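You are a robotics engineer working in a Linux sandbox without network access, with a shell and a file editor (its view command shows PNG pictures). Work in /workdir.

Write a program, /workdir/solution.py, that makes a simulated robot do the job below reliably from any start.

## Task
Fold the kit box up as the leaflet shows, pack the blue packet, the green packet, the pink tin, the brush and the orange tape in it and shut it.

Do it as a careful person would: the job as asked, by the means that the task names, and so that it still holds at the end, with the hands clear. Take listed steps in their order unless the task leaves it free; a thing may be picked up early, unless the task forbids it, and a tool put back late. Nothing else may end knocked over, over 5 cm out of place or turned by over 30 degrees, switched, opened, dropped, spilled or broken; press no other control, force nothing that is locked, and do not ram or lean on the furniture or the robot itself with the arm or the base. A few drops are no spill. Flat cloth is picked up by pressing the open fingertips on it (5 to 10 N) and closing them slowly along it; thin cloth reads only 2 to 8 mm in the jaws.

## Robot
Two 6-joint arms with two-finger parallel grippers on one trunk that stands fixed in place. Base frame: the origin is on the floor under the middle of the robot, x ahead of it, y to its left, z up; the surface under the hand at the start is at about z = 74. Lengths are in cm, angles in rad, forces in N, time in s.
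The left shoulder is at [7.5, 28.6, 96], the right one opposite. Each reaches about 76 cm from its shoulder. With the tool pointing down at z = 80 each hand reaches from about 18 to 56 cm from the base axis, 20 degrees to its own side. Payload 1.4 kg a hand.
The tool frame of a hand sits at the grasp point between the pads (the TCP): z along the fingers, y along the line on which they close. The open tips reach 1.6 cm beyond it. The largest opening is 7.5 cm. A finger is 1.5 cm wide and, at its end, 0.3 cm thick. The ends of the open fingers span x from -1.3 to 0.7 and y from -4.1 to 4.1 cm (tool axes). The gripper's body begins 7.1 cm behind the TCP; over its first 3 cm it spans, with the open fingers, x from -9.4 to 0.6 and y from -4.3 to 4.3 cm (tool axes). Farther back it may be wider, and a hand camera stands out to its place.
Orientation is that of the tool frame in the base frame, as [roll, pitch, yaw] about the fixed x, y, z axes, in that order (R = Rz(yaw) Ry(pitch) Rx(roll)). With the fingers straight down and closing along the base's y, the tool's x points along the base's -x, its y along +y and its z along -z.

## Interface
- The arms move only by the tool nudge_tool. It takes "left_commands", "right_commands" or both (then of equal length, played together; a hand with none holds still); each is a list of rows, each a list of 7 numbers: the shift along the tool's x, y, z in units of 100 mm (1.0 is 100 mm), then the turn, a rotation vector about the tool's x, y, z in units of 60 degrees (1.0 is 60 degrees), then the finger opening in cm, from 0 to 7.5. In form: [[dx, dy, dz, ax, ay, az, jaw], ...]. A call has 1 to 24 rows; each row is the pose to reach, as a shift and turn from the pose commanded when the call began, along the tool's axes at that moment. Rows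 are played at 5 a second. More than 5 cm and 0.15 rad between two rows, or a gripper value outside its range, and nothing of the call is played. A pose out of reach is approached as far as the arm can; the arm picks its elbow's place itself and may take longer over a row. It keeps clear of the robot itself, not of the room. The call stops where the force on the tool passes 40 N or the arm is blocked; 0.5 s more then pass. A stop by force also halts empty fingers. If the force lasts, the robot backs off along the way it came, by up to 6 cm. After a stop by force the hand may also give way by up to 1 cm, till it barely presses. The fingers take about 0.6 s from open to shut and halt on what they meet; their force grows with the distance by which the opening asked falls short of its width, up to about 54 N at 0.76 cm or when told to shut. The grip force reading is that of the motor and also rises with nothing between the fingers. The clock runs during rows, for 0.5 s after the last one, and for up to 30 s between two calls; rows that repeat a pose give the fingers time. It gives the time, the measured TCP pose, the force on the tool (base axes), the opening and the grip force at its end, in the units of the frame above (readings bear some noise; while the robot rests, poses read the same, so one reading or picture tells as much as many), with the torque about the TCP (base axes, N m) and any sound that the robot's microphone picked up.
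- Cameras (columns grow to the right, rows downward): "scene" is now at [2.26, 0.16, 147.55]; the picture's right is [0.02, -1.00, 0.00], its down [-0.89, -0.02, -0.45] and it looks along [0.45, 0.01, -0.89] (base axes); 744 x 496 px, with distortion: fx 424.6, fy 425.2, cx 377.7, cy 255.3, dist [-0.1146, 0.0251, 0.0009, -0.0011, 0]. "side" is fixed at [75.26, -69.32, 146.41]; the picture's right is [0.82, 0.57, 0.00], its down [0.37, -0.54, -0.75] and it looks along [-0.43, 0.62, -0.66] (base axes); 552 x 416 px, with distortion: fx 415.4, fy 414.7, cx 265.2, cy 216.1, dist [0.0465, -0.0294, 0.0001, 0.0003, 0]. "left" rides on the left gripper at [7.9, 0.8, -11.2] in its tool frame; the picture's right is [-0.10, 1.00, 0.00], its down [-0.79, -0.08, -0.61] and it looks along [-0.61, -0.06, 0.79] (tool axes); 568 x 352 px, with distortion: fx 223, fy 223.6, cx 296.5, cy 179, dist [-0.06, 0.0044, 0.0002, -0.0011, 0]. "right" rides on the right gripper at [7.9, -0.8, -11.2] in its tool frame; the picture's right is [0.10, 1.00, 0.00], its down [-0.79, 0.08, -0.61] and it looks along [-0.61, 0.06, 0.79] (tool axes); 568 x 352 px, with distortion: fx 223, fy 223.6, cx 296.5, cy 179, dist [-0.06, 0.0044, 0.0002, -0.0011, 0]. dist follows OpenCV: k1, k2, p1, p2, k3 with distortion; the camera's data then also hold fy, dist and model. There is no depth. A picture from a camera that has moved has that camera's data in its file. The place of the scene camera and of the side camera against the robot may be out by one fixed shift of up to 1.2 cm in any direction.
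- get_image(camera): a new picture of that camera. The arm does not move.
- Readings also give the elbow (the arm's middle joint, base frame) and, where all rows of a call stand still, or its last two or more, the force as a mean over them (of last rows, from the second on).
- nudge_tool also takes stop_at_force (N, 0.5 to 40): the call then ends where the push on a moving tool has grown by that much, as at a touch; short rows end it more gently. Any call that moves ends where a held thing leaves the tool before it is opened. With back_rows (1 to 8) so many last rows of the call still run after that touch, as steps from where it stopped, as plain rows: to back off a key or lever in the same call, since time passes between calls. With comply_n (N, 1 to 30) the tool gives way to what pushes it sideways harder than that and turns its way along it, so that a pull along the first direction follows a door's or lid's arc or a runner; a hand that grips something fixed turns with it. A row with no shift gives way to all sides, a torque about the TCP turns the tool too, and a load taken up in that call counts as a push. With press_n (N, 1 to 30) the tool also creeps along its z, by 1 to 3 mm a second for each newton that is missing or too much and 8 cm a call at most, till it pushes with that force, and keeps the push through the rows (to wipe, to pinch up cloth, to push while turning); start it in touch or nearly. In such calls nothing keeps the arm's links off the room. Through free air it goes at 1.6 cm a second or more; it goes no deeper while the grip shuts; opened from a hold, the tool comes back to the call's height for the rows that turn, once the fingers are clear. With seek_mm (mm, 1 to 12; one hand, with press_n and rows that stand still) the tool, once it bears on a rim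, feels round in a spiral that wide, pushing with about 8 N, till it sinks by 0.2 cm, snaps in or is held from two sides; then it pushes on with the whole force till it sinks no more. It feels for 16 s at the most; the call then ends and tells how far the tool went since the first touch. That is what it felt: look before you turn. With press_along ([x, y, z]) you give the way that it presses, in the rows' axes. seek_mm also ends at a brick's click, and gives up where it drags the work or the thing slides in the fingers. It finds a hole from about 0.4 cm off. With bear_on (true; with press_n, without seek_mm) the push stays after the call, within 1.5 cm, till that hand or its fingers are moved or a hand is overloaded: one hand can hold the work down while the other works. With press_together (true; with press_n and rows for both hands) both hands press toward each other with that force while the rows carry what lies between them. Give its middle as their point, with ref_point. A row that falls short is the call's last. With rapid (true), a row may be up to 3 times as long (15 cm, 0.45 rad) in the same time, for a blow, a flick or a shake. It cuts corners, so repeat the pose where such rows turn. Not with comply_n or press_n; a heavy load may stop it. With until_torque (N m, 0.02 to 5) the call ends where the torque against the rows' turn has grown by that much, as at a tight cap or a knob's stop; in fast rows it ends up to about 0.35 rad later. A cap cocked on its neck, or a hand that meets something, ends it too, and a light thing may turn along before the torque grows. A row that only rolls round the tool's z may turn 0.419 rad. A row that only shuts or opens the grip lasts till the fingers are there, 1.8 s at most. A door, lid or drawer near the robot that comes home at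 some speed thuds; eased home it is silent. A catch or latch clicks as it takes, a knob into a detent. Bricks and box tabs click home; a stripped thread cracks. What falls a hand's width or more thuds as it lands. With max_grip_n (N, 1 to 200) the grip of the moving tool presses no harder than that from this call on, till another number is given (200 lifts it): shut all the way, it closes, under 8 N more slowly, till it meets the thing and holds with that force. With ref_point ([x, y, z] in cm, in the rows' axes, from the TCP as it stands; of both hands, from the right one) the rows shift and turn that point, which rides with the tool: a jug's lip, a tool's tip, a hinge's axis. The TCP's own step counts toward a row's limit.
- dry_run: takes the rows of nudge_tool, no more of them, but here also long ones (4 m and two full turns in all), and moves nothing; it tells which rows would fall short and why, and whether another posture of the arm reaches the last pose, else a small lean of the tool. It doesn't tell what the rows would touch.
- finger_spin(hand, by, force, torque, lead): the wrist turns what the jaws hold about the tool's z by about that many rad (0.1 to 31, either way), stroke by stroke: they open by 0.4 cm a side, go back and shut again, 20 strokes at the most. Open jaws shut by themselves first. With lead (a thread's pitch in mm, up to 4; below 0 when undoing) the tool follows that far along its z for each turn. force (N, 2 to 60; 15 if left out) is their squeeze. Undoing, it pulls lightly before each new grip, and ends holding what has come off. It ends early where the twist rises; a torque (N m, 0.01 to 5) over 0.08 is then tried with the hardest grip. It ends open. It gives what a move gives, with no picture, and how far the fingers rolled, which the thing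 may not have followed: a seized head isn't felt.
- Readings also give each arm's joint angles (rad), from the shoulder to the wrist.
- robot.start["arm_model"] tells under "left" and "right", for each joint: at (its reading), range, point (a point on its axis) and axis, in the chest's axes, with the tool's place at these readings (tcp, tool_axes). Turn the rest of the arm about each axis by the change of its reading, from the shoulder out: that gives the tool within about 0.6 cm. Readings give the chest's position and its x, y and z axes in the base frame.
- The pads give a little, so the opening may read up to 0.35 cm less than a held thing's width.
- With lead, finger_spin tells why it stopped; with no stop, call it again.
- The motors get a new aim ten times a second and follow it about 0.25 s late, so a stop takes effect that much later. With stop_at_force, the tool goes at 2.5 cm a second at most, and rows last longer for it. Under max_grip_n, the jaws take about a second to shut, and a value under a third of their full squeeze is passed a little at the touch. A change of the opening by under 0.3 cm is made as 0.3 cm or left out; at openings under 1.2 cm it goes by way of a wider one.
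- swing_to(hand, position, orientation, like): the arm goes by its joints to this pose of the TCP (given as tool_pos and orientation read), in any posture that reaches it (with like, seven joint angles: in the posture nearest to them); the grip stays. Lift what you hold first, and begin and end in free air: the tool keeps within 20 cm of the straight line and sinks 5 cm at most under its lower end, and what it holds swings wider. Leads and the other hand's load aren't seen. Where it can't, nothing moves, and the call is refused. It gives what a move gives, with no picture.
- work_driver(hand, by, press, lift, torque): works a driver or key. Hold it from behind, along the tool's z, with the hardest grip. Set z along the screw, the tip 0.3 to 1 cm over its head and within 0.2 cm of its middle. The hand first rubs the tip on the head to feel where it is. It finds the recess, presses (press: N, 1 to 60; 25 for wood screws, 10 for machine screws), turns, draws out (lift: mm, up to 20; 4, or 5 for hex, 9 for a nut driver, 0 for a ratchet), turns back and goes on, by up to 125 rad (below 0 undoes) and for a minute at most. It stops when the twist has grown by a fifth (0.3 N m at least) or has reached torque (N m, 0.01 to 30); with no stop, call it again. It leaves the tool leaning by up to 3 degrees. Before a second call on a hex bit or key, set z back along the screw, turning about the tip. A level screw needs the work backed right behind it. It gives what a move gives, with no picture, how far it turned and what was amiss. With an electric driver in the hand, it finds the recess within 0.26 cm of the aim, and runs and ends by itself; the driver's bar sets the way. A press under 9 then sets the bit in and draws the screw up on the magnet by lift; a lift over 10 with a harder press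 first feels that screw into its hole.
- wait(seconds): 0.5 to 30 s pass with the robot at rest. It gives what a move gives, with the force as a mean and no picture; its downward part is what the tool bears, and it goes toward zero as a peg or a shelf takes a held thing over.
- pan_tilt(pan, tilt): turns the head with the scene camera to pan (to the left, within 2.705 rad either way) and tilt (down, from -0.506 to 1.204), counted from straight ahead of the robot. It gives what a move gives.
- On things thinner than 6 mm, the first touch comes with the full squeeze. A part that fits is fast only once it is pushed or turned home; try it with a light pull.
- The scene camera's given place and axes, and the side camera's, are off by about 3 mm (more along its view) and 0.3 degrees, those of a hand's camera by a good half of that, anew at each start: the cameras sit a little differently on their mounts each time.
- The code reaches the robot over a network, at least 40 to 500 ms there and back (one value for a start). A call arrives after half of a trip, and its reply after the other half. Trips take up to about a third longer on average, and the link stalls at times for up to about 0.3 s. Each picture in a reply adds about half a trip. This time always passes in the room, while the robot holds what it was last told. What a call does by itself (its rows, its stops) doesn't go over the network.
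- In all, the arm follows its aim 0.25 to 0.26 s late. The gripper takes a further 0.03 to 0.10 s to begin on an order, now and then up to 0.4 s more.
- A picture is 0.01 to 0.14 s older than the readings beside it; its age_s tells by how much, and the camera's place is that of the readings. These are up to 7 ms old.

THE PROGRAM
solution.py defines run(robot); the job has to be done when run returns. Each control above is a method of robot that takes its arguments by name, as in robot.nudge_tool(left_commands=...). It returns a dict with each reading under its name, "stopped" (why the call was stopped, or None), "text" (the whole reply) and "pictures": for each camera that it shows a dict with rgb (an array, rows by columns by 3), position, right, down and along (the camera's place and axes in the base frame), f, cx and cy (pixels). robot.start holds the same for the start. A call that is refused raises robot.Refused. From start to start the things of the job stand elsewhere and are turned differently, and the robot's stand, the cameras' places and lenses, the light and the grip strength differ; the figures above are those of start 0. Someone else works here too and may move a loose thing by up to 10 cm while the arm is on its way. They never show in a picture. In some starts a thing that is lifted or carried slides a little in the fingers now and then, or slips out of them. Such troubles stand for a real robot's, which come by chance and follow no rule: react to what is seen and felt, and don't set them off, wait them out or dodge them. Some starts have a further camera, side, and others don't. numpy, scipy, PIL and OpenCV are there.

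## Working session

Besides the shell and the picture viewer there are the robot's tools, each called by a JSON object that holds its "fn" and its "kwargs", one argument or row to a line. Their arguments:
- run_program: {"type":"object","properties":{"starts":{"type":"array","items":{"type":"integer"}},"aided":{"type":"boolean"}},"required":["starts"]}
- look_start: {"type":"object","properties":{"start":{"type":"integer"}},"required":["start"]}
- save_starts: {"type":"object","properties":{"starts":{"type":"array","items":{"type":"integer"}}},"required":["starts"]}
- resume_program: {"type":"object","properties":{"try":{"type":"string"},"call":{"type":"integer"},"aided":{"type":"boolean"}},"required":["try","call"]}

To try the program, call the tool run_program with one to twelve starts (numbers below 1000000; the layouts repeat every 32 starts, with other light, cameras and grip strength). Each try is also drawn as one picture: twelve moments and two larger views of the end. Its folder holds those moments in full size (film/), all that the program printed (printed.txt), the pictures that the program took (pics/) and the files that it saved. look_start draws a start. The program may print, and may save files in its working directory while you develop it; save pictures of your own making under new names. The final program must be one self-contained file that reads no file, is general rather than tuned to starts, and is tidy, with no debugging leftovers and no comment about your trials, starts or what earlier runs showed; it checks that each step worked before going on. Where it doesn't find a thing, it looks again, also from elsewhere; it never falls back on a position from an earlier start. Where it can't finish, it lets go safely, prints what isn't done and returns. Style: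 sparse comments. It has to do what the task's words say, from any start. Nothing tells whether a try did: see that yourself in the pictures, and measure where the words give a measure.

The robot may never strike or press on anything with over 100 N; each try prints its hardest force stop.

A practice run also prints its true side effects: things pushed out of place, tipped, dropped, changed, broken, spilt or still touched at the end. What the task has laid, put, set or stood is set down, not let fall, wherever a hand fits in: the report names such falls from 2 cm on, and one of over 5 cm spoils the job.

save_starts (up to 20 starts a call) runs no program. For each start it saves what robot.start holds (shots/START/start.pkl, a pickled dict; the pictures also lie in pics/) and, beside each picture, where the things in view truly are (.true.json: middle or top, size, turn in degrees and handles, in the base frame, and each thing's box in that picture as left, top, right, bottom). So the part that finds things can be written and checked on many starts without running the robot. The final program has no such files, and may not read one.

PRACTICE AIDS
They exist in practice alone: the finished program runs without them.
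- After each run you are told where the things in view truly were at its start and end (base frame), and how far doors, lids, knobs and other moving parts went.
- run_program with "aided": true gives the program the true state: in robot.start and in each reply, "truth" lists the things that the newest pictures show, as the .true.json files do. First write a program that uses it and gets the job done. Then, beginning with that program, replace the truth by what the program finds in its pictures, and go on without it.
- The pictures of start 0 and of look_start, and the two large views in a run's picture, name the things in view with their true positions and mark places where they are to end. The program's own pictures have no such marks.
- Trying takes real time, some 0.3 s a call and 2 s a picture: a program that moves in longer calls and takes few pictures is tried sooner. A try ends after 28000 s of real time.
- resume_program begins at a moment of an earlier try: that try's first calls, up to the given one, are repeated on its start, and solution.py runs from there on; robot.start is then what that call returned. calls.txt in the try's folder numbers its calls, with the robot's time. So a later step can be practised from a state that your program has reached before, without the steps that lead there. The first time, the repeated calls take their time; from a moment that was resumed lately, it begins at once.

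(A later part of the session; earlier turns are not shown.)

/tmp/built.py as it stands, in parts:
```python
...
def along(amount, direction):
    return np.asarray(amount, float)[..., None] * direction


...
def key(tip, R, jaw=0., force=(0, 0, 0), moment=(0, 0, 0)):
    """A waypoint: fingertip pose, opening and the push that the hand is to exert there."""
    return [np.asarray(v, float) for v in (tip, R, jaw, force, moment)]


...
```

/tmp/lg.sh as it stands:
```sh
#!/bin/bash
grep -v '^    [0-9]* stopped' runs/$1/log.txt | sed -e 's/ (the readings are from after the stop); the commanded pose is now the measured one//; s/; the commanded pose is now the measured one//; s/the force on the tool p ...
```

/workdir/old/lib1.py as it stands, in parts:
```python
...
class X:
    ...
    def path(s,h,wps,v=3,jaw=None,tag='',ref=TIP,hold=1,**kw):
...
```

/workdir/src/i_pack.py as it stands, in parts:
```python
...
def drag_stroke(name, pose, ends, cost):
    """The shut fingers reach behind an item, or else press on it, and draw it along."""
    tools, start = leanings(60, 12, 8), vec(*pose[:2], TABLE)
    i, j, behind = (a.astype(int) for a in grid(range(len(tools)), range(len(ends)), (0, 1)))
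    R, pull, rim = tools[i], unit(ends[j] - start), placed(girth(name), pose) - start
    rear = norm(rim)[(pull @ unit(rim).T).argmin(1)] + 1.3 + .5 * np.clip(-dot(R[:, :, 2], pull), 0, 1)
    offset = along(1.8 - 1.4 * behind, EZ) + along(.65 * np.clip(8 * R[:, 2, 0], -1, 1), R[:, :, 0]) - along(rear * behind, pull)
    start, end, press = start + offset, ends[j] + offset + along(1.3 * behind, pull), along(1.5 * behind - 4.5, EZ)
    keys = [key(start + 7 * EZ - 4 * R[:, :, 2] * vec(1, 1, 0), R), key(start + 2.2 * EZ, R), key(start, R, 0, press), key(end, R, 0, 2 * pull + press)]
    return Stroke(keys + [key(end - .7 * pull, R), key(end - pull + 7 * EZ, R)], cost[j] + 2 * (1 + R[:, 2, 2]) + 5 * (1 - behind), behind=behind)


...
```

{"fn": "run_program", "kwargs": {
  "starts": [1,11,12,16,21,23,25,29],
  "aided": true
}}

```text
start 1: the program ran to its end; ended at 129 s after 70 calls; force stops 0; side effects: none; picture: runs/129_start1/film.png
truly, at the start (base frame, cm): kit box middle [44.6, -15.5, 74.1], turned 18.0 degrees; blue packet middle [29.3, -46.2, 74.9], turned 70.0 degrees; kit box inside top [44.5, -15.3, 74.3], turned 18.0 degrees; green packet middle [43.1, -52.0, 74.9], turned 75.0 degrees; pink tin middle [47.4, -41.3, 74.8], turned -176.0 degrees; brush middle [63.3, 35.3, 74.9], turned 104.0 degrees; orange tape middle [30.4, 41.8, 74.9], turned -122.0 degrees; kit box left side middle [32.5, -19.4, 74.1], turned to 0.0 degrees (shut 90.0, open 0.0); kit box left front ear middle [36.1, -30.6, 74.1], turned to -0.0 degrees (shut 90.0, open 0.0); kit box left back ear middle [28.9, -8.3, 74.1], turned to 0.0 degrees (shut 90.0, open 0.0); kit box front wall middle [48.2, -26.6, 74.1], turned to -0.0 degrees (shut 90.0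, open 0.0); kit box wall top middle [49.1, -29.4, 74.1], turned to -0.0 degrees (shut 90.0, open 0.0); kit box inner wall middle [50.0, -32.1, 74.1], turned to -0.0 degrees (shut 90.0, open 0.0); kit box back wall middle [41.0, -4.3, 74.1], turned to -0.0 degrees (shut 90.0, open 0.0); kit box lid flap middle [34.2, 16.5, 74.1], turned to 0.0 degrees (shut 90.0, open 0.0); kit box left lid wing middle [26.3, 3.0, 74.1], turned to 0.0 degrees (shut 90.0, open 0.0)
truly, at the end (base frame, cm): kit box middle [44.6, -15.5, 74.1], turned 18.0 degrees; blue packet middle [29.3, -46.2, 74.9], turned 70.0 degrees; kit box inside top [44.5, -15.3, 74.3], turned 18.0 degrees; green packet middle [43.1, -52.0, 74.9], turned 75.0 degrees; pink tin middle [47.4, -41.3, 74.8], turned -176.0 degrees; brush middle [43.3, -11.9, 75.2], turned -73.0 degrees; orange tape middle [30.4, 41.8, 74.9], turned -122.0 degrees; kit box left front ear middle [36.1, -30.6, 74.2], turned to -0.0 degrees (shut 90.0, open 0.0); kit box left side middle [32.5, -19.4, 74.2], turned to 0.0 degrees (shut 90.0, open 0.0); kit box lid flap middle [34.2, 16.5, 74.1], turned to 0.0 degrees (shut 90.0, open 0.0); kit box inner wall middle [50.0, -32.1, 74.1], turned to -0.0 degrees (shut 90.0, open 0.0); kit box wall top middle [49.1, -29.4, 74.1], turned to -0.0 degrees (shut 90.0, open 0.0); kit box front wall middle [48.2, -26.6, 74.2], turned to -0.0 degrees (shut 90.0, open 0.0); kit box left back ear middle [28.9, -8.3, 74.2], turned to 0.0 degrees (shut 90.0, open 0.0)
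truly, parts that move: kit box left side turns from 90 (shut) to 0 (open) degrees: 0 at the start, 0 to 0 on the way, 0 at the end; kit box left front ear turns from 90 (shut) to 0 (open) degrees: -0 at the start, -0 to -0 on the way, -0 at the end; kit box left back ear turns from 90 (shut) to 0 (open) degrees: 0 at the start, 0 to 0 on the way, 0 at the end; kit box front wall turns from 90 (shut) to 0 (open) degrees: -0 at the start, -0 to -0 on the way, -0 at the end; kit box wall top turns from 90 (shut) to 0 (open) degrees: -0 at the start, -0 to -0 on the way, -0 at the end; kit box inner wall turns from 90 (shut) to 0 (open) degrees: -0 at the start, -0 to -0 on the way, -0 at the end; kit box back wall turns from 90 (shut) to 0 (open) degrees: -0 at the start, -0 to -0 on the way, 0 at the end; kit box lid flap turns from 90 (shut) to 0 (open) degrees: 0 at the start, 0 to 0 on the way, 0 at the end

start 11: the program ran to its end; ended at 133 s after 82 calls; force stops 0; side effects: none; picture: runs/129_start11/film.png
truly, at the start (base frame, cm): kit box middle [49.5, -1.9, 74.1], turned 13.0 degrees; blue packet middle [43.0, -38.9, 74.9], turned -87.0 degrees; kit box inside top [49.4, -1.8, 74.3], turned 13.0 degrees; green packet middle [61.7, -36.9, 74.9], turned 159.0 degrees; pink tin middle [64.7, -28.5, 74.8], turned -102.0 degrees; brush middle [54.5, 52.0, 74.9], turned 142.0 degrees; orange tape middle [69.8, 36.7, 74.9], turned -47.0 degrees; kit box lid flap middle [41.7, 30.9, 74.1], turned to 0.0 degrees (shut 90.0, open 0.0); kit box left lid wing middle [32.7, 18.0, 74.1], turned to 0.0 degrees (shut 90.0, open 0.0); kit box lid middle [44.2, 20.4, 74.1], turned to 0.0 degrees (shut 90.0, open 0.0); kit box right lid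 wing middle [55.5, 23.4, 74.1], turned to 0.0 degrees (shut 90.0, open 0.0); kit box left front ear middle [39.8, -16.3, 74.1], turned to -0.0 degrees (shut 90.0, open 0.0)
truly, at the end (base frame, cm): kit box middle [49.4, -1.8, 74.1], turned 13.0 degrees; blue packet middle [43.0, -38.9, 74.9], turned -87.0 degrees; kit box inside top [49.4, -1.7, 74.3], turned 13.0 degrees; green packet middle [61.7, -36.9, 74.9], turned 159.0 degrees; pink tin middle [53.4, -3.4, 75.1], turned -51.0 degrees; brush middle [54.5, 52.0, 74.9], turned 142.0 degrees; orange tape middle [45.7, -5.8, 75.2], turned -66.0 degrees; kit box lid flap middle [41.7, 31.0, 74.2], turned to 0.0 degrees (shut 90.0, open 0.0); kit box left lid wing middle [32.7, 18.1, 74.2], turned to 0.0 degrees (shut 90.0, open 0.0); kit box lid middle [44.2, 20.5, 74.2], turned to -0.0 degrees (shut 90.0, open 0.0); kit box left front ear middle [39.7, -16.2, 74.2], turned to 0.0 degrees (shut 90.0, open 0.0); kit box left back ear middle [34.4, 6.6, 74.2], turned to 0.0 degrees (shut 90.0, open 0.0); kit box right lid wing middle [55.5, 23.5, 74.2], turned to 0.0 degrees (shut 90.0, open 0.0)
truly, parts that move: kit box lid flap turns from 90 (shut) to 0 (open) degrees: 0 at the start, 0 to 0 on the way, 0 at the end; kit box left lid wing turns from 90 (shut) to 0 (open) degrees: 0 at the start, 0 to 0 on the way, 0 at the end; kit box lid turns from 90 (shut) to 0 (open) degrees: 0 at the start, 0 to 0 on the way, -0 at the end; kit box right lid wing turns from 90 (shut) to 0 (open) degrees: 0 at the start, 0 to 0 on the way, 0 at the end; kit box left front ear turns from 90 (shut) to 0 (open) degrees: -0 at the start, -0 to -0 on the way, 0 at the end; kit box left back ear turns from 90 (shut) to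 0 (open) degrees: 0 at the start, 0 to 0 on the way, 0 at the end; kit box back wall turns from 90 (shut) to 0 (open) degrees: -0 at the start, -0 to -0 on the way, 0 at the end; kit box right back ear turns from 90 (shut) to 0 (open) degrees: 0 at the start, 0 to 0 on the way, 0 at the end

start 12: the program ran to its end; ended at 115 s after 68 calls; force stops 0; side effects: none; picture: runs/129_start12/film.png
truly, at the start (base frame, cm): kit box middle [40.5, -7.0, 74.1], turned 1.0 degrees; blue packet middle [65.3, -30.3, 74.9], turned -83.0 degrees; kit box inside top [40.5, -6.9, 74.3], turned 1.0 degrees; green packet middle [30.5, -34.2, 74.9], turned -124.0 degrees; pink tin middle [51.6, -34.0, 74.8], turned 94.0 degrees; brush middle [43.1, 39.7, 74.9], turned -75.0 degrees; orange tape middle [44.0, 49.0, 74.9], turned 101.0 degrees; kit box lid flap middle [39.8, 26.7, 74.1], turned to 0.0 degrees (shut 90.0, open 0.0); clamp bar middle [55.0, -74.0, 74.5], turned 0.0 degrees; kit box left lid wing middle [28.3, 16.0, 74.1], turned to 0.0 degrees (shut 90.0, open 0.0); kit box inner wall middle [40.8, -24.5, 74.1], turned to -0.0 degrees (shut 90.0, open 0.0); kit box lid middle [40.0, 15.9, 74.1], turned to 0.0 degrees (shut 90.0, open 0.0); kit box wall top middle [40.7, -21.6, 74.1], turned to -0.0 degrees (shut 90.0, open 0.0); kit box left front ear middle [28.0, -19.0, 74.1], turned to -0.0 degrees (shut 90.0, open 0.0); kit box front wall middle [40.7, -18.7, 74.1], turned to -0.0 degrees (shut 90.0, open 0.0); kit box right lid wing middle [51.7, 16.5, 74.1], turned to 0.0 degrees (shut 90.0, open 0.0)
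truly, at the end (base frame, cm): kit box middle [40.5, -7.0, 74.1], turned 1.0 degrees; blue packet middle [35.3, -3.4, 75.2], turned 90.0 degrees; kit box inside top [40.5, -6.9, 74.3], turned 1.0 degrees; green packet middle [30.5, -34.2, 74.9], turned -124.0 degrees; pink tin middle [51.6, -34.0, 74.8], turned 94.0 degrees; brush middle [43.1, 39.7, 74.9], turned -75.0 degrees; orange tape middle [44.0, 49.0, 74.9], turned 101.0 degrees; kit box left front ear middle [28.0, -19.0, 74.2], turned to -0.0 degrees (shut 90.0, open 0.0); kit box lid flap middle [39.8, 26.7, 74.1], turned to 0.0 degrees (shut 90.0, open 0.0); kit box inner wall middle [40.8, -24.5, 74.1], turned to -0.0 degrees (shut 90.0, open 0.0); kit box left lid wing middle [28.3, 16.0, 74.2], turned to 0.0 degrees (shut 90.0, open 0.0); kit box wall top middle [40.7, -21.6, 74.1], turned to -0.0 degrees (shut 90.0, open 0.0); kit box front wall middle [40.7, -18.7, 74.1], turned to -0.0 degrees (shut 90.0, open 0.0); kit box lid middle [40.0, 15.9, 74.2], turned to -0.0 degrees (shut 90.0, open 0.0); kit box left side middle [27.7, -7.3, 74.2], turned to 0.0 degrees (shut 90.0, open 0.0); kit box left back ear middle [27.5, 4.4, 74.2], turned to 0.0 degrees (shut 90.0, open 0.0)
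truly, parts that move: kit box lid flap turns from 90 (shut) to 0 (open) degrees: 0 at the start, 0 to 0 on the way, 0 at the end; kit box left lid wing turns from 90 (shut) to 0 (open) degrees: 0 at the start, 0 to 0 on the way, 0 at the end; kit box inner wall turns from 90 (shut) to 0 (open) degrees: -0 at the start, -0 to -0 on the way, -0 at the end; kit box lid turns from 90 (shut) to 0 (open) degrees: 0 at the start, 0 to 0 on the way, -0 at the end; kit box wall top turns from 90 (shut) to 0 (open) degrees: -0 at the start, -0 to -0 on the way, -0 at the end; kit box left front ear turns from 90 (shut) to 0 (open) degrees: -0 at the start, -0 to -0 on the way, -0 at the end; kit box front wall turns from 90 (shut) to 0 (open) degrees: -0 at the start, -0 to -0 on the way, -0 at the end; kit box right lid wing turns from 90 (shut) to 0 (open) degrees: 0 at the start, 0 to 0 on the way, 0 at the end

start 16: the program ran to its end; ended at 150 s after 80 calls; force stops 0; side effects: none; picture: runs/129_start16/film.png
truly, at the start (base frame, cm): kit box middle [50.7, -9.8, 74.1], turned 23.0 degrees; blue packet middle [42.8, -36.9, 74.9], turned -142.0 degrees; kit box inside top [50.6, -9.6, 74.3], turned 23.0 degrees; green packet middle [78.0, -31.6, 74.9], turned 78.0 degrees; pink tin middle [52.1, -37.9, 74.8], turned 66.0 degrees; brush middle [57.2, 32.4, 74.9], turned 28.0 degrees; orange tape middle [46.0, 47.1, 74.9], turned 151.0 degrees; kit box left side middle [39.0, -14.7, 74.1], turned to 0.0 degrees (shut 90.0, open 0.0); kit box left front ear middle [43.6, -25.6, 74.1], turned to -0.0 degrees (shut 90.0, open 0.0); kit box left back ear middle [34.4, -4.0, 74.1], turned to 0.0 degrees (shut 90.0, open 0.0); kit box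 front wall middle [55.3, -20.6, 74.1], turned to -0.0 degrees (shut 90.0, open 0.0); kit box wall top middle [56.4, -23.2, 74.1], turned to -0.0 degrees (shut 90.0, open 0.0); kit box back wall middle [46.1, 1.0, 74.1], turned to -0.0 degrees (shut 90.0, open 0.0); kit box inner wall middle [57.5, -25.8, 74.1], turned to -0.0 degrees (shut 90.0, open 0.0); kit box lid flap middle [37.5, 21.2, 74.1], turned to 0.0 degrees (shut 90.0, open 0.0); kit box left lid wing middle [30.8, 7.1, 74.1], turned to 0.0 degrees (shut 90.0, open 0.0)
truly, at the end (base frame, cm): kit box middle [50.7, -9.8, 74.1], turned 23.0 degrees; blue packet middle [42.8, -36.9, 74.9], turned -142.0 degrees; kit box inside top [50.6, -9.6, 74.3], turned 23.0 degrees; green packet middle [53.1, -4.5, 75.2], turned -71.0 degrees; pink tin middle [52.1, -37.9, 74.8], turned 66.0 degrees; brush middle [57.2, 32.4, 74.9], turned 28.0 degrees; orange tape middle [46.0, 47.1, 74.9], turned 151.0 degrees; kit box left front ear middle [43.6, -25.6, 74.2], turned to -0.0 degrees (shut 90.0, open 0.0); kit box lid flap middle [37.5, 21.2, 74.1], turned to 0.0 degrees (shut 90.0, open 0.0); kit box left side middle [39.0, -14.7, 74.2], turned to 0.0 degrees (shut 90.0, open 0.0); kit box left lid wing middle [30.8, 7.1, 74.2], turned to -0.0 degrees (shut 90.0, open 0.0); kit box lid middle [41.7, 11.3, 74.2], turned to -0.0 degrees (shut 90.0, open 0.0)
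truly, parts that move: kit box left side turns from 90 (shut) to 0 (open) degrees: 0 at the start, 0 to 0 on the way, 0 at the end; kit box left front ear turns from 90 (shut) to 0 (open) degrees: -0 at the start, -0 to -0 on the way, -0 at the end; kit box left back ear turns from 90 (shut) to 0 (open) degrees: 0 at the start, 0 to 0 on the way, 0 at the end; kit box front wall turns from 90 (shut) to 0 (open) degrees: -0 at the start, -0 to -0 on the way, -0 at the end; kit box wall top turns from 90 (shut) to 0 (open) degrees: -0 at the start, -0 to -0 on the way, -0 at the end; kit box back wall turns from 90 (shut) to 0 (open) degrees: -0 at the start, -0 to -0 on the way, 0 at the end; kit box inner wall turns from 90 (shut) to 0 (open) degrees: -0 at the start, -0 to -0 on the way, -0 at the end; kit box lid flap turns from 90 (shut) to 0 (open) degrees: 0 at the start, 0 to 0 on the way, 0 at the end

start 21: the program ran to its end; ended at 128 s after 71 calls; force stops 0; side effects: none; picture: runs/129_start21/film.png
truly, at the start (base frame, cm): kit box middle [39.3, 18.6, 74.1], turned 6.0 degrees; blue packet middle [32.4, -18.5, 74.9], turned 136.0 degrees; kit box inside top [39.2, 18.8, 74.3], turned 6.0 degrees; green packet middle [59.5, -16.2, 74.9], turned -135.0 degrees; pink tin middle [64.9, -0.4, 74.8], turned 26.0 degrees; brush middle [25.1, 59.6, 74.9], turned -101.0 degrees; orange tape middle [35.6, 64.0, 74.9], turned -97.0 degrees; kit box left lid wing middle [25.2, 40.5, 74.1], turned to 0.0 degrees (shut 90.0, open 0.0); kit box lid flap middle [35.7, 52.1, 74.1], turned to 0.0 degrees (shut 90.0, open 0.0); kit box lid middle [36.9, 41.4, 74.1], turned to 0.0 degrees (shut 90.0, open 0.0); clamp bar middle [50.0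, -54.0, 74.5], turned 0.0 degrees; kit box left back ear middle [25.4, 28.9, 74.1], turned to 0.0 degrees (shut 90.0, open 0.0); kit box back wall middle [38.0, 30.3, 74.1], turned to -0.0 degrees (shut 90.0, open 0.0); kit box right lid wing middle [48.5, 43.0, 74.1], turned to 0.0 degrees (shut 90.0, open 0.0); purple swatch middle [41.0, -71.0, 74.4], turned -90.0 degrees; kit box left side middle [26.6, 17.3, 74.1], turned to 0.0 degrees (shut 90.0, open 0.0)
truly, at the end (base frame, cm): kit box middle [39.3, 18.6, 74.1], turned 6.0 degrees; blue packet middle [32.4, -18.5, 74.9], turned 136.0 degrees; kit box inside top [39.2, 18.8, 74.3], turned 6.0 degrees; green packet middle [59.5, -16.2, 74.9], turned -135.0 degrees; pink tin middle [42.7, 16.2, 75.1], turned -36.0 degrees; brush middle [25.1, 59.6, 74.9], turned -101.0 degrees; orange tape middle [35.6, 64.0, 74.9], turned -97.0 degrees; kit box left lid wing middle [25.2, 40.5, 74.1], turned to -0.0 degrees (shut 90.0, open 0.0); kit box left back ear middle [25.4, 28.9, 74.1], turned to 0.0 degrees (shut 90.0, open 0.0); kit box lid middle [36.9, 41.4, 74.1], turned to -0.0 degrees (shut 90.0, open 0.0); kit box lid flap middle [35.7, 52.1, 74.1], turned to -0.0 degrees (shut 90.0, open 0.0); kit box back wall middle [38.0, 30.3, 74.1], turned to 0.0 degrees (shut 90.0, open 0.0); kit box left side middle [26.6, 17.3, 74.1], turned to 0.0 degrees (shut 90.0, open 0.0); kit box right lid wing middle [48.5, 43.0, 74.1], turned to 0.0 degrees (shut 90.0, open 0.0); kit box right back ear middle [50.7, 31.6, 74.2], turned to 0.0 degrees (shut 90.0, open 0.0); clamp bar middle [50.0, -54.0, 74.5], turned 0.0 degrees
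truly, parts that move: kit box left lid wing turns from 90 (shut) to 0 (open) degrees: 0 at the start, 0 to 0 on the way, -0 at the end; kit box lid flap turns from 90 (shut) to 0 (open) degrees: 0 at the start, 0 to 0 on the way, -0 at the end; kit box lid turns from 90 (shut) to 0 (open) degrees: 0 at the start, 0 to 0 on the way, -0 at the end; kit box left back ear turns from 90 (shut) to 0 (open) degrees: 0 at the start, 0 to 0 on the way, 0 at the end; kit box back wall turns from 90 (shut) to 0 (open) degrees: -0 at the start, -0 to -0 on the way, 0 at the end; kit box right lid wing turns from 90 (shut) to 0 (open) degrees: 0 at the start, 0 to 0 on the way, 0 at the end; kit box left side turns from 90 (shut) to 0 (open) degrees: 0 at the start, 0 to 0 on the way, 0 at the end; kit box right back ear turns from 90 (shut) to 0 (open) degrees: 0 at the start, 0 to 0 on the way, 0 at the end

start 23: the program ran to its end; ended at 126 s after 68 calls; force stops 0; side effects: none; picture: runs/129_start23/film.png
truly, at the start (base frame, cm): kit box middle [40.2, -7.6, 74.1], turned 20.0 degrees; blue packet middle [43.5, -41.7, 74.9], turned 97.0 degrees; kit box inside top [40.1, -7.4, 74.3], turned 20.0 degrees; green packet middle [71.5, -21.8, 74.9], turned -70.0 degrees; pink tin middle [51.2, -42.3, 74.8], turned -177.0 degrees; brush middle [32.9, 43.5, 74.9], turned -116.0 degrees; orange tape middle [41.8, 33.3, 74.9], turned -92.0 degrees; kit box left front ear middle [32.4, -23.0, 74.1], turned to -0.0 degrees (shut 90.0, open 0.0); kit box left side middle [28.3, -12.0, 74.1], turned to 0.0 degrees (shut 90.0, open 0.0); kit box front wall middle [44.3, -18.6, 74.1], turned to -0.0 degrees (shut 90.0, open 0.0); kit box wall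 top middle [45.3, -21.3, 74.1], turned to -0.0 degrees (shut 90.0, open 0.0); kit box inner wall middle [46.2, -23.9, 74.1], turned to -0.0 degrees (shut 90.0, open 0.0); kit box left lid wing middle [21.1, 10.2, 74.1], turned to 0.0 degrees (shut 90.0, open 0.0); kit box left back ear middle [24.2, -1.1, 74.1], turned to 0.0 degrees (shut 90.0, open 0.0); kit box lid middle [32.2, 13.9, 74.1], turned to -0.0 degrees (shut 90.0, open 0.0); kit box back wall middle [36.1, 3.4, 74.1], turned to -0.0 degrees (shut 90.0, open 0.0)
truly, at the end (base frame, cm): kit box middle [40.2, -7.6, 74.1], turned 20.0 degrees; blue packet middle [43.5, -41.7, 74.9], turned 97.0 degrees; kit box inside top [40.1, -7.4, 74.3], turned 20.0 degrees; green packet middle [42.9, -1.6, 75.2], turned 111.0 degrees; pink tin middle [51.2, -42.3, 74.8], turned -177.0 degrees; brush middle [32.9, 43.5, 74.9], turned -116.0 degrees; orange tape middle [41.8, 33.3, 74.9], turned -92.0 degrees; kit box lid flap middle [28.4, 24.0, 74.1], turned to 0.0 degrees (shut 90.0, open 0.0); kit box left front ear middle [32.4, -23.0, 74.2], turned to -0.0 degrees (shut 90.0, open 0.0); kit box inner wall middle [46.2, -23.9, 74.1], turned to -0.0 degrees (shut 90.0, open 0.0); kit box left side middle [28.3, -12.0, 74.2], turned to 0.0 degrees (shut 90.0, open 0.0); kit box wall top middle [45.3, -21.3, 74.1], turned to -0.0 degrees (shut 90.0, open 0.0); kit box lid middle [32.2, 13.9, 74.2], turned to -0.0 degrees (shut 90.0, open 0.0); kit box front wall middle [44.3, -18.6, 74.1], turned to -0.0 degrees (shut 90.0, open 0.0); kit box left lid wing middle [21.1, 10.2, 74.2], turned to -0.0 degrees (shut 90.0, open 0.0); kit box right lid wing middle [43.0, 18.3, 74.2], turned to 0.0 degrees (shut 90.0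, open 0.0)
truly, parts that move: kit box left front ear turns from 90 (shut) to 0 (open) degrees: -0 at the start, -0 to -0 on the way, -0 at the end; kit box left side turns from 90 (shut) to 0 (open) degrees: 0 at the start, 0 to 0 on the way, 0 at the end; kit box front wall turns from 90 (shut) to 0 (open) degrees: -0 at the start, -0 to -0 on the way, -0 at the end; kit box wall top turns from 90 (shut) to 0 (open) degrees: -0 at the start, -0 to -0 on the way, -0 at the end; kit box inner wall turns from 90 (shut) to 0 (open) degrees: -0 at the start, -0 to -0 on the way, -0 at the end; kit box left lid wing turns from 90 (shut) to 0 (open) degrees: 0 at the start, 0 to 0 on the way, -0 at the end; kit box left back ear turns from 90 (shut) to 0 (open) degrees: 0 at the start, 0 to 0 on the way, 0 at the end; kit box lid turns from 90 (shut) to 0 (open) degrees: -0 at the start, -0 to -0 on the way, -0 at the end

start 25: the program ran to its end; ended at 116 s after 67 calls; force stops 0; side effects: none; picture: runs/129_start25/film.png
truly, at the start (base frame, cm): kit box middle [52.4, -6.8, 74.1], turned 28.0 degrees; blue packet middle [48.2, -40.0, 74.9], turned 32.0 degrees; kit box inside top [52.3, -6.7, 74.3], turned 28.0 degrees; green packet middle [59.6, -37.2, 74.9], turned -148.0 degrees; pink tin middle [75.1, -38.5, 74.8], turned 47.0 degrees; brush middle [44.3, 35.1, 74.9], turned 137.0 degrees; orange tape middle [57.6, 42.8, 74.9], turned 95.0 degrees; kit box left lid wing middle [31.2, 8.4, 74.1], turned to 0.0 degrees (shut 90.0, open 0.0); kit box lid middle [41.7, 13.5, 74.1], turned to -0.0 degrees (shut 90.0, open 0.0); kit box lid flap middle [36.7, 23.0, 74.1], turned to 0.0 degrees (shut 90.0, open 0.0); kit box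 left back ear middle [35.7, -2.4, 74.1], turned to 0.0 degrees (shut 90.0, open 0.0); kit box back wall middle [46.9, 3.6, 74.1], turned to -0.0 degrees (shut 90.0, open 0.0); kit box right lid wing middle [51.9, 19.2, 74.1], turned to 0.0 degrees (shut 90.0, open 0.0); kit box left side middle [41.1, -12.7, 74.1], turned to 0.0 degrees (shut 90.0, open 0.0); kit box right back ear middle [58.2, 9.4, 74.1], turned to 0.0 degrees (shut 90.0, open 0.0); kit box left front ear middle [46.6, -23.1, 74.1], turned to -0.0 degrees (shut 90.0, open 0.0)
truly, at the end (base frame, cm): kit box middle [52.4, -6.8, 74.1], turned 28.0 degrees; blue packet middle [48.2, -40.0, 74.9], turned 32.0 degrees; kit box inside top [52.3, -6.7, 74.3], turned 28.0 degrees; green packet middle [59.6, -37.2, 74.9], turned -148.0 degrees; pink tin middle [56.3, -7.5, 75.1], turned 121.0 degrees; brush middle [44.3, 35.1, 74.9], turned 137.0 degrees; orange tape middle [57.6, 42.8, 74.9], turned 95.0 degrees; kit box lid flap middle [36.7, 23.0, 74.1], turned to -0.0 degrees (shut 90.0, open 0.0); kit box left front ear middle [46.6, -23.1, 74.2], turned to -0.0 degrees (shut 90.0, open 0.0); kit box left side middle [41.1, -12.7, 74.1], turned to 0.0 degrees (shut 90.0, open 0.0); kit box lid middle [41.7, 13.5, 74.2], turned to -0.0 degrees (shut 90.0, open 0.0); kit box left lid wing middle [31.2, 8.4, 74.2], turned to -0.0 degrees (shut 90.0, open 0.0)
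truly, parts that move: kit box left lid wing turns from 90 (shut) to 0 (open) degrees: 0 at the start, 0 to 0 on the way, -0 at the end; kit box lid turns from 90 (shut) to 0 (open) degrees: -0 at the start, -0 to -0 on the way, -0 at the end; kit box lid flap turns from 90 (shut) to 0 (open) degrees: 0 at the start, 0 to 0 on the way, -0 at the end; kit box left back ear turns from 90 (shut) to 0 (open) degrees: 0 at the start, 0 to 0 on the way, 0 at the end; kit box back wall turns from 90 (shut) to 0 (open) degrees: -0 at the start, -0 to -0 on the way, 0 at the end; kit box right lid wing turns from 90 (shut) to 0 (open) degrees: 0 at the start, 0 to 0 on the way, 0 at the end; kit box left side turns from 90 (shut) to 0 (open) degrees: 0 at the start, 0 to 0 on the way, 0 at the end; kit box right back ear turns from 90 (shut) to 0 (open) degrees: 0 at the start, 0 to 0 on the way, 0 at the end

start 29: the program ran to its end; ended at 91 s after 58 calls; force stops 0; side effects: none; picture: runs/129_start29/film.png
truly, at the start (base frame, cm): kit box middle [52.3, -10.4, 74.1], turned 14.0 degrees; blue packet middle [49.1, -47.2, 74.9], turned 163.0 degrees; kit box inside top [52.3, -10.2, 74.3], turned 14.0 degrees; green packet middle [52.8, -37.2, 74.9], turned 50.0 degrees; pink tin middle [66.1, -37.0, 74.8], turned -148.0 degrees; brush middle [41.4, 41.9, 74.9], turned 26.0 degrees; orange tape middle [50.4, 33.9, 74.9], turned -16.0 degrees; kit box lid flap middle [44.1, 22.3, 74.1], turned to 0.0 degrees (shut 90.0, open 0.0); kit box left front ear middle [42.8, -24.9, 74.1], turned to -0.0 degrees (shut 90.0, open 0.0); kit box lid middle [46.7, 11.8, 74.1], turned to 0.0 degrees (shut 90.0, open 0.0); kit box left lid wing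 middle [35.3, 9.3, 74.1], turned to 0.0 degrees (shut 90.0, open 0.0); kit box right lid wing middle [58.0, 15.0, 74.1], turned to 0.0 degrees (shut 90.0, open 0.0)
truly, at the end (base frame, cm): kit box middle [52.4, -10.2, 74.1], turned 14.0 degrees; blue packet middle [49.1, -47.2, 74.9], turned 163.0 degrees; kit box inside top [52.3, -10.1, 74.3], turned 14.0 degrees; green packet middle [52.8, -37.2, 74.9], turned 50.0 degrees; pink tin middle [57.4, -12.0, 75.1], turned -127.0 degrees; brush middle [41.4, 41.9, 74.9], turned 26.0 degrees; orange tape middle [50.4, 33.9, 74.9], turned -16.0 degrees; kit box lid flap middle [44.1, 22.4, 74.1], turned to 0.0 degrees (shut 90.0, open 0.0); kit box left front ear middle [42.9, -24.7, 74.2], turned to -0.0 degrees (shut 90.0, open 0.0); kit box left lid wing middle [35.4, 9.5, 74.1], turned to -0.0 degrees (shut 90.0, open 0.0); kit box left side middle [40.0, -13.3, 74.2], turned to 0.0 degrees (shut 90.0, open 0.0); kit box lid middle [46.8, 12.0, 74.1], turned to 0.0 degrees (shut 90.0, open 0.0)
truly, parts that move: kit box lid flap turns from 90 (shut) to 0 (open) degrees: 0 at the start, 0 to 0 on the way, 0 at the end; kit box left front ear turns from 90 (shut) to 0 (open) degrees: -0 at the start, -0 to -0 on the way, -0 at the end; kit box lid turns from 90 (shut) to 0 (open) degrees: 0 at the start, 0 to 0 on the way, 0 at the end; kit box left lid wing turns from 90 (shut) to 0 (open) degrees: 0 at the start, 0 to 0 on the way, -0 at the end; kit box right lid wing turns from 90 (shut) to 0 (open) degrees: 0 at the start, 0 to 0 on the way, 0 at the end; kit box left side turns from 90 (shut) to 0 (open) degrees: 0 at the start, 0 to 0 on the way, 0 at the end; kit box inner wall turns from 90 (shut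) to 0 (open) degrees: -0 at the start, -0 to -0 on the way, -0 at the end; kit box back wall turns from 90 (shut) to 0 (open) degrees: -0 at the start, -0 to -0 on the way, -0 at the end
```

```bash
cd /workdir; for s in 1 11 12 16 21 23 25 29; do echo == $s; /tmp/lg.sh 129_start$s 200 | grep -v 'checkpoint\| cal \|packed' | sed 's/|.*//'; done
```

```text
== 1
 true brush [48.1 34.7 74.9] 101.0
54 92s drag l m2.6 brush [1] [64 34.5] [51.8 34.5] [49 33.9 1.8] [-0 -0.6 -0.8] 
65 118s carry l m2.2 brush 34 3.35 2.91 2.91 [-0.1 3.9 0.8] 
== 11
54 74s carry r m3.1 pink tin 34 6.45 4.49 4.49 [3.5 -2.6 1 ] 
 true orange tape [55.6 37 74.9] -47.0
67 102s drag l m2.1 orange tape [1] [69.6 37 ] [58.4 37.6] [55.4 37.2 3.9] [-0.2 -0.7 -0.6] 
77 122s carry l m6.6 orange tape 24 2.49 4.92 4.92 [-3.9 -3.1 0.6] 
== 12
 true blue packet [59.6 -28.1 74.9] -83.0
52 81s drag r m3.4 blue packet [1] [65.9 -29.7] [63.9 -28.8] [60.1 -27.7 1.7] [-0 -0.6 -0.8] 
63 105s carry r m1.5 blue packet 12 6.25 4.55 4.54 [-5.5 3.8 1.3] 
== 16
 true green packet [61.8 -39.1 74.9] 78.0
52 86s drag r m1.2 green packet [0] [78.6 -32.1] [61 -40.] [62.3 -39.5 1.4] [-0.2 0.9 -0.5] 
 true green packet [60.3 -44.9 74.9] 112.0
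62 112s drag r m2.5 green packet [1] [62.3 -39.5] [55.2 -46.6] [60.7 -45.4 1.9] [-0 -0.4 -0.9] 
73 136s carry r m2.2 green packet 24 -3.95 4.14 4.07 [4.1 4.4 1.1] 
== 21
 true pink tin [47.5 -8.1 74.8] 26.0
56 95s drag l m0.9 pink tin [1] [63.9 -0.2] [48.7 -7.1] [46.7 -7.9 -0.7] [-0.2 0.7 -0.6] 
66 117s carry l m2.4 pink tin 24 6.23 4.51 4.51 [2.9 -3.1 0.6] 
== 23
 true green packet [57.7 -36.3 74.9] -70.0
52 89s drag r m1.9 green packet [1] [71.6 -22.3] [59.8 -34.7] [57.8 -36.6 1.9] [-0.2 0.7 -0.6] 
63 114s carry r m1.5 green packet 24 4.83 3.88 3.88 [4.6 4.3 0.7] 
== 25
 true pink tin [57.4 -46.6 74.8] 46.0
52 85s drag r m0.1 pink tin [1] [75.1 -38.8] [60 -45.7] [57.3 -46.8 1.3] [-0.2 0.9 -0.5] 
62 106s carry r m3.2 pink tin 24 1.08 4.52 4.52 [3.2 -2.5 0.4] 
== 29
53 81s carry r m2.5 pink tin 34 6.45 4.25 4.21 [3.5 -2.7 0.9] 
```

```bash
cd /workdir; python3 - <<'E'
import sys; sys.path.append('/tmp'); from sub import *
P='/workdir/src/i_pack.py'
sub(P,"ends[j] + offset + along(1.3 * behind, pull), along","ends[j] + offset, along")
sub(P,"key(end, R, 0, 2 * pull + press)]","key(end, R, 0, along(2 - behind, pull) + press)]")
E
/tmp/lg.sh 122_start45 | sed -n '/checkpoint front/,$p' | head -32; grep -A12 '^7[0-9][0-9] ' runs/122_start45/forces.txt | cut -c1-200 | tail -12
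```

```text
checkpoint front call 579
593 1273s pinch l m0.1 wing+ [42.] [4.8 17.5 3 0 ] | [35 -4 9.] top 90~81 s+ 90/89 w+ 6/3
606 1304s pinch l m0.1 wing+ [42.] [4.6 17.2 3.5 14.7] | [35 -3 8.] w+ 23/21
 rise -0.40 [-0.2 0 -0.1] [0 0.2 -1 ]
622 1331s roll l m0.3 wing+ [151.] 0.18 | [36 -3 9.] w+ 81/79
634 1357s slide r m6.4 [35.9 -3 0.2] [39.9 -3 -0.1] | [40 -3 -8.] 
 644 left hand out of reach, approached as far as the arm can: row 1 (row 1: the arm can't take that pose from this posture; short by 0.0 cm and 0.052 rad)
folding the wing-: the left arm fell short
650 1398s review None | [40 -3 -7.] w- 12/15
663 1432s pinch l m0.6 wing- [37.] [4.3 17.6 3.8 17.3] | [40 -3 -7.] be+ 80/84 w- 31/26
 rise -0.03 [0.1 0 -0.1] [-2 -0.4 3.3]
678 1457s roll l m1.4 wing- [130.] 0.2 | [39 -3 -8.] w- 70/68
691 1491s pinch l m0.6 flap [37.] [4.8 17.4 3.9 16.5] | [39 -2 -8.] fla 15/17 w+ 77/79 w- 79/67
 rise -0.39 [-0.2 -0.1 -0.1] [0.3 0.4 0.5]
707 1517s roll l m4.7 flap [118.] 0.18 | [39 -3 -6.] fla 56/60 w- 71/67
checkpoint flaps call 708
721 1543s flatten l m1.8 wing+ | [39 -3 -6.] w+ 74/73
729 1555s flatten l m1.5 wing+ | [39 -3 -6.] 
737 1568s flatten l m1.6 wing+ | [39 -3 -6.] fla 52/59
745 1580s flatten l m1.7 wing+ | [39 -3 -6.] 
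Traceback (most recent call last):
 File "solution.py", line 2305, in run
 try: f()
 ~^^
 File "solution.py", line 1909, in wings
 self.crease(name)
 ~~~~~~~~~~~^^^^^^
 File "solution.py", line 1879, in crease
 self.persist('creasing the ' + name, lambda: name in self.pressed and self.box.angle[name] > 82, step, 4, family(name))
 ~~~~~~~~~~~~^^^^^^^^^^^^^^^^^^^^^^^^^^^^^^^^^^^^^^^^^^^^^^^^^^^^^^^^^^^^^^^^^^^^^^^^^^^^^^^^^^^^^^^^^^^^^^^^^^^^^^^^^^^
 File "solution.py", line 1735, in persist
 raise Trouble(what + ' is not done')
713 r plan [  0.   0. -16.] read [-1.8  0.  17.3] felt [  0.5   0.1 -15.6] q [0.7 0.9 1.4 0.8 1.6 1.9] tip [39.3  1.9 74.1] z [-0. -0. -1.] w 0.0 
718 l plan [ -2.    0.2 -13. ] read [ 1.3  0.3 16.4] felt [ -0.   -0.3 -12.2] q [0.1 0.8 1.6 0.8 1.5 1.6] tip [45.4 21.  73.9] z [-0.1  0.  -1. ] w 0.0 
726 l plan [ -2.    0.2 -13. ] read [ 0.9 -0.3 14.4] felt [ -0.   -0.6 -15.3] q [0.1 0.8 1.6 0.9 1.6 1.6] tip [45.2 21.  73.9] z [-0.1  0.  -1. ] w 0.0 
734 l plan [ -2.    0.2 -13. ] read [ 0.9  0.9 16.6] felt [  0.2  -0.6 -14.6] q [0.1 0.8 1.6 0.9 1.6 1.6] tip [45.  21.1 73.9] z [-0.1  0.  -1. ] w 0.0 
742 l plan [ -2.    0.2 -13. ] read [ 1.1  0.3 16.4] felt [ -0.   -0.2 -12.2] q [0.1 0.8 1.6 0.8 1.5 1.6] tip [45.2 20.9 73.9] z [-0.1  0.  -1. ] w 0.0 
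```

```bash
cd /workdir; for d in runs/109_start* runs/122_start*; do echo -n "$(basename $d): "; grep ' flatten ' $d/log.txt | awk '{printf "%s ", $6}'; echo -n " | tucks "; grep -c ' tucked ' $d/log.txt; done | sed 's/side/s/g; s/wing/w/g'; sed -n 1,60p src/d_box.py | grep -n "wing\|side" | head
```

```text
109_start36: s+ s- s- w+ w-  | tucks 1
109_start38: s+ s- s- w+ w-  | tucks 1
109_start41: s+ s- w+ w-  | tucks 1
109_start45: s+ s-  | tucks 8
109_start48: s+ s- w+ w-  | tucks 1
109_start53: s+ s- w+ w-  | tucks 1
109_start57: s+ s- w+ w-  | tucks 1
109_start61: s+ s-  | tucks 0
109_start62: s+ s- w+ w-  | tucks 1
109_start63: s+ s- w+ w-  | tucks 1
122_start34: s+ s- s- w+ w-  | tucks 1
122_start39: s+ s- w+ w-  | tucks 1
122_start40: s+ s-  | tucks 10
122_start41: s+ s+ s- w+ w-  | tucks 2
122_start45: s+ s- w+ w+ w+ w+  | tucks 7
122_start46: s+ s- s- w+ w-  | tucks 1
122_start48: s+ s- w+ w-  | tucks 1
122_start49: s+ s- w+ w-  | tucks 1
122_start53: s+ s-  | tucks 8
122_start55: s+ s-  | tucks 12
122_start61: s+ s- s- w+ w-  | tucks 1
122_start63: s+ s- w+ w-  | tucks 1
13:def both_sides(half):
20:        'base': (None, (0, 0), (0, 1), both_sides([(10.15, -9.15), (10.15, 9.15)])),
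21:        'front': ('base', (0, -9.15), (0, -1), both_sides([(10.2, -14.2), (10.2, -9.15)])),
22:        'top': ('front', (0, -14.2), (0, -1), both_sides([(9.85, -14.9), (9.85, -14.2)])),
23:        'inner': ('top', (0, -14.9), (0, -1), both_sides([(9.55, -19.82), (9.85, -14.9)])),
24:        'back': ('base', (0, 9.15), (0, 1), both_sides([(10.2, 9.15), (10.2, 14.2)])),
25:        'lid': ('back', (0, 14.2), (0, 1), both_sides([(9.7, 14.2), (9.7, 31.55)])),
26:        'flap': ('lid', (0, 31.55), (0, 1), both_sides([(9.4, 31.55), (8.15, 35.92)]))}
28:    wing = [(9.7, 15.), (11.6, 16.05), (13.1, 18.), (14.05, 19.6), (14.05, 29.5), (9.7, 31.05)]
32:        table['side' + tag] = 'base', (10.15 * s, 0), (s, 0), mirrored([(10.15, -8.8), (15.2, -8.8), (15.2, 8.8), (10.15, 8.8)])
```

```bash
cd /workdir; for s in 109_start36 109_start38 122_start34 122_start41 122_start46 122_start61; do /tmp/lg.sh $s | grep ' flatten ' | grep side | sed 's/|.*\]//' ; done; /tmp/lg.sh 122_start45 | sed -n '/checkpoint ears/,/checkpoint front/p' | grep -v 'rock\|stroke\|rise' | cut -c1-150 | head -30
```

```text
164 315s flatten r m1.5 side+  s+ 86/85 fe+ -34/-36 be+ -32/-42
179 351s flatten l m3.9 side-  be+ -35~-36 s- 78/78 fe- -2/-4 be- -3/-4
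187 364s flatten l m3.9 side-  s- 84/83 fe- -5/-7 be- -7/-7
145 273s flatten l m2.2 side+  s+ 85/86 fe+ -35/-46 be+ -36/-37
159 300s flatten r m2.6 side-  fe+ -36~-37 s- 82/81 fe- -26/-26 be- 2/-29
167 313s flatten r m2.6 side-  s- 88/88 fe- -29/-29 be- 2/-33
201 384s flatten r m1.7 side+  s+ 84/85 fe+ -37/-36 be+ -34/-43
216 415s flatten l m3.2 side-  be+ -35~-36 s- 81/81 fe- -3/-5 be- -6/-6
224 428s flatten l m3.2 side-  s- 84/84 fe- -6/-8
177 363s flatten l m3.3 side+  
185 376s flatten l m3.0 side+  s+ 84/85 fe+ -28/-32 be+ -29/-28
200 413s flatten r m3.9 side-  fe+ -28~-28 s- 92/82 fe- -4/-6 be- -4/-6
187 373s flatten r m2.9 side+  s+ 85/84 fe+ -30/-31 be+ -32/-35
202 406s flatten l m3.9 side-  be+ -30~-30 s- 78/78 fe- -4/-6 be- -6/-6
210 419s flatten l m3.9 side-  s- 83/84 be- -9/-8
164 313s flatten l m2.8 side+  s+ 84/84 fe+ -27/-33 be+ -27/-27
179 349s flatten r m3.9 side-  fe+ -27~-27 s- 79/79 fe- -4/-6 be- -6/-6
188 372s flatten r m3.9 side-  s- 85/84 fe- -8/-9 be- -11/-9
checkpoint ears call 300
324 694s raise r m0.3 | [39 -2 5.] fro 42/46 top 41/-0 inn 51/48 s+ 80~86
330 tuck [-3.3 -7.9 2.5] 2.44 48.9 f89 t33.4 s148.1
333 up 1.6 f90 t50.4 s165.0
336 up 1.64 f90 t55.5 s170.4
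339 up 1.6 f90 t56.4 s171.0
342 up 1.58 f90 t55.1 s168.3
349 up 1.62 f90 t54.4 s166.6
352 up 1.58 f90 t56.8 s170.5
355 up 1.58 f90 t56.2 s169.8
358 up 1.6 f90 t55.5 s168.5
rolling the front wall over: the right arm stopped in row 9 (right hand): the held thing left the tool
373 806s review None | [39 -2 6.] fro 43/51 top 67/34 inn 112/106 fe+ 82/84
383 tuck [-2.7 -7.5 1.5] 4.22 59.7 f76 t1.2 s119.9
395 853s tucked r m1.8 False | [39 -2 5.] top 63/18 inn 100/91 fe+ 91/84
401 tuck [-2.5 -8.7 0.4] 4.58 60.0 f68 t15.1 s104.4
413 891s tucked r m2.0 False | [40 -3 6.] s+ 82/82 fe+ 93/81
419 tuck [-2.7 -8.7 0.3] 0.84 59.9 f91 t57.3 s179.3
rolling the front wall over: the right arm stopped in row 1 (left hand): 40 N
432 930s review None | [41 -3 18.] fro 39/51 top 75/29 inn 114/102 s+ 82/86 fe+ 95/84
442 950s slide r m5.1 [40.8 -2.5 0.3] [36.8 -2.5 0 ] | [37 -3 2.] fro 46/51 top 64/29 inn 102/102
rolling the front wall over: the right arm stopped in row 17 (right hand): 40 N
465 1001s review None | [37 -3 3.] fro 42/51 top 68/20 inn 120/54 s+ 79/81 fe+ 89/80 s- 82/66
478 1022s slide r m1.0 [36.9 -2.7 0 ] [32.9 -2.7 0 ] | [33 -3 1.] fro 35/44 inn 124/64 s+ 84/84 s- 67/66
489 tuck [-2.4 -8.8 0.8] 4.52 59.8 f69 t16.9 s97.5
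501 1074s tucked r m3.0 False | [34 -3 3.] fro 42/51 top 59/13 inn 68/58 s+ 81/80 fe+ 91/86 s- 72/70
507 tuck [-3.5 -7.8 5.7] 0.0 41.6 f95 t33.6 s78.5
512 1095s tucked r m3.0 False | [34 -3 3.] fro 46/54 inn 104/58 fe+ 91/100 s- 78/77
518 tuck [-3.4 -8.1 5.7] 0.0 45.4 f91 t32.7 s91.2
523 1116s tucked r m3.0 False | [34 -3 3.] inn 92/58 fe+ 91/93 s- 82/80
```

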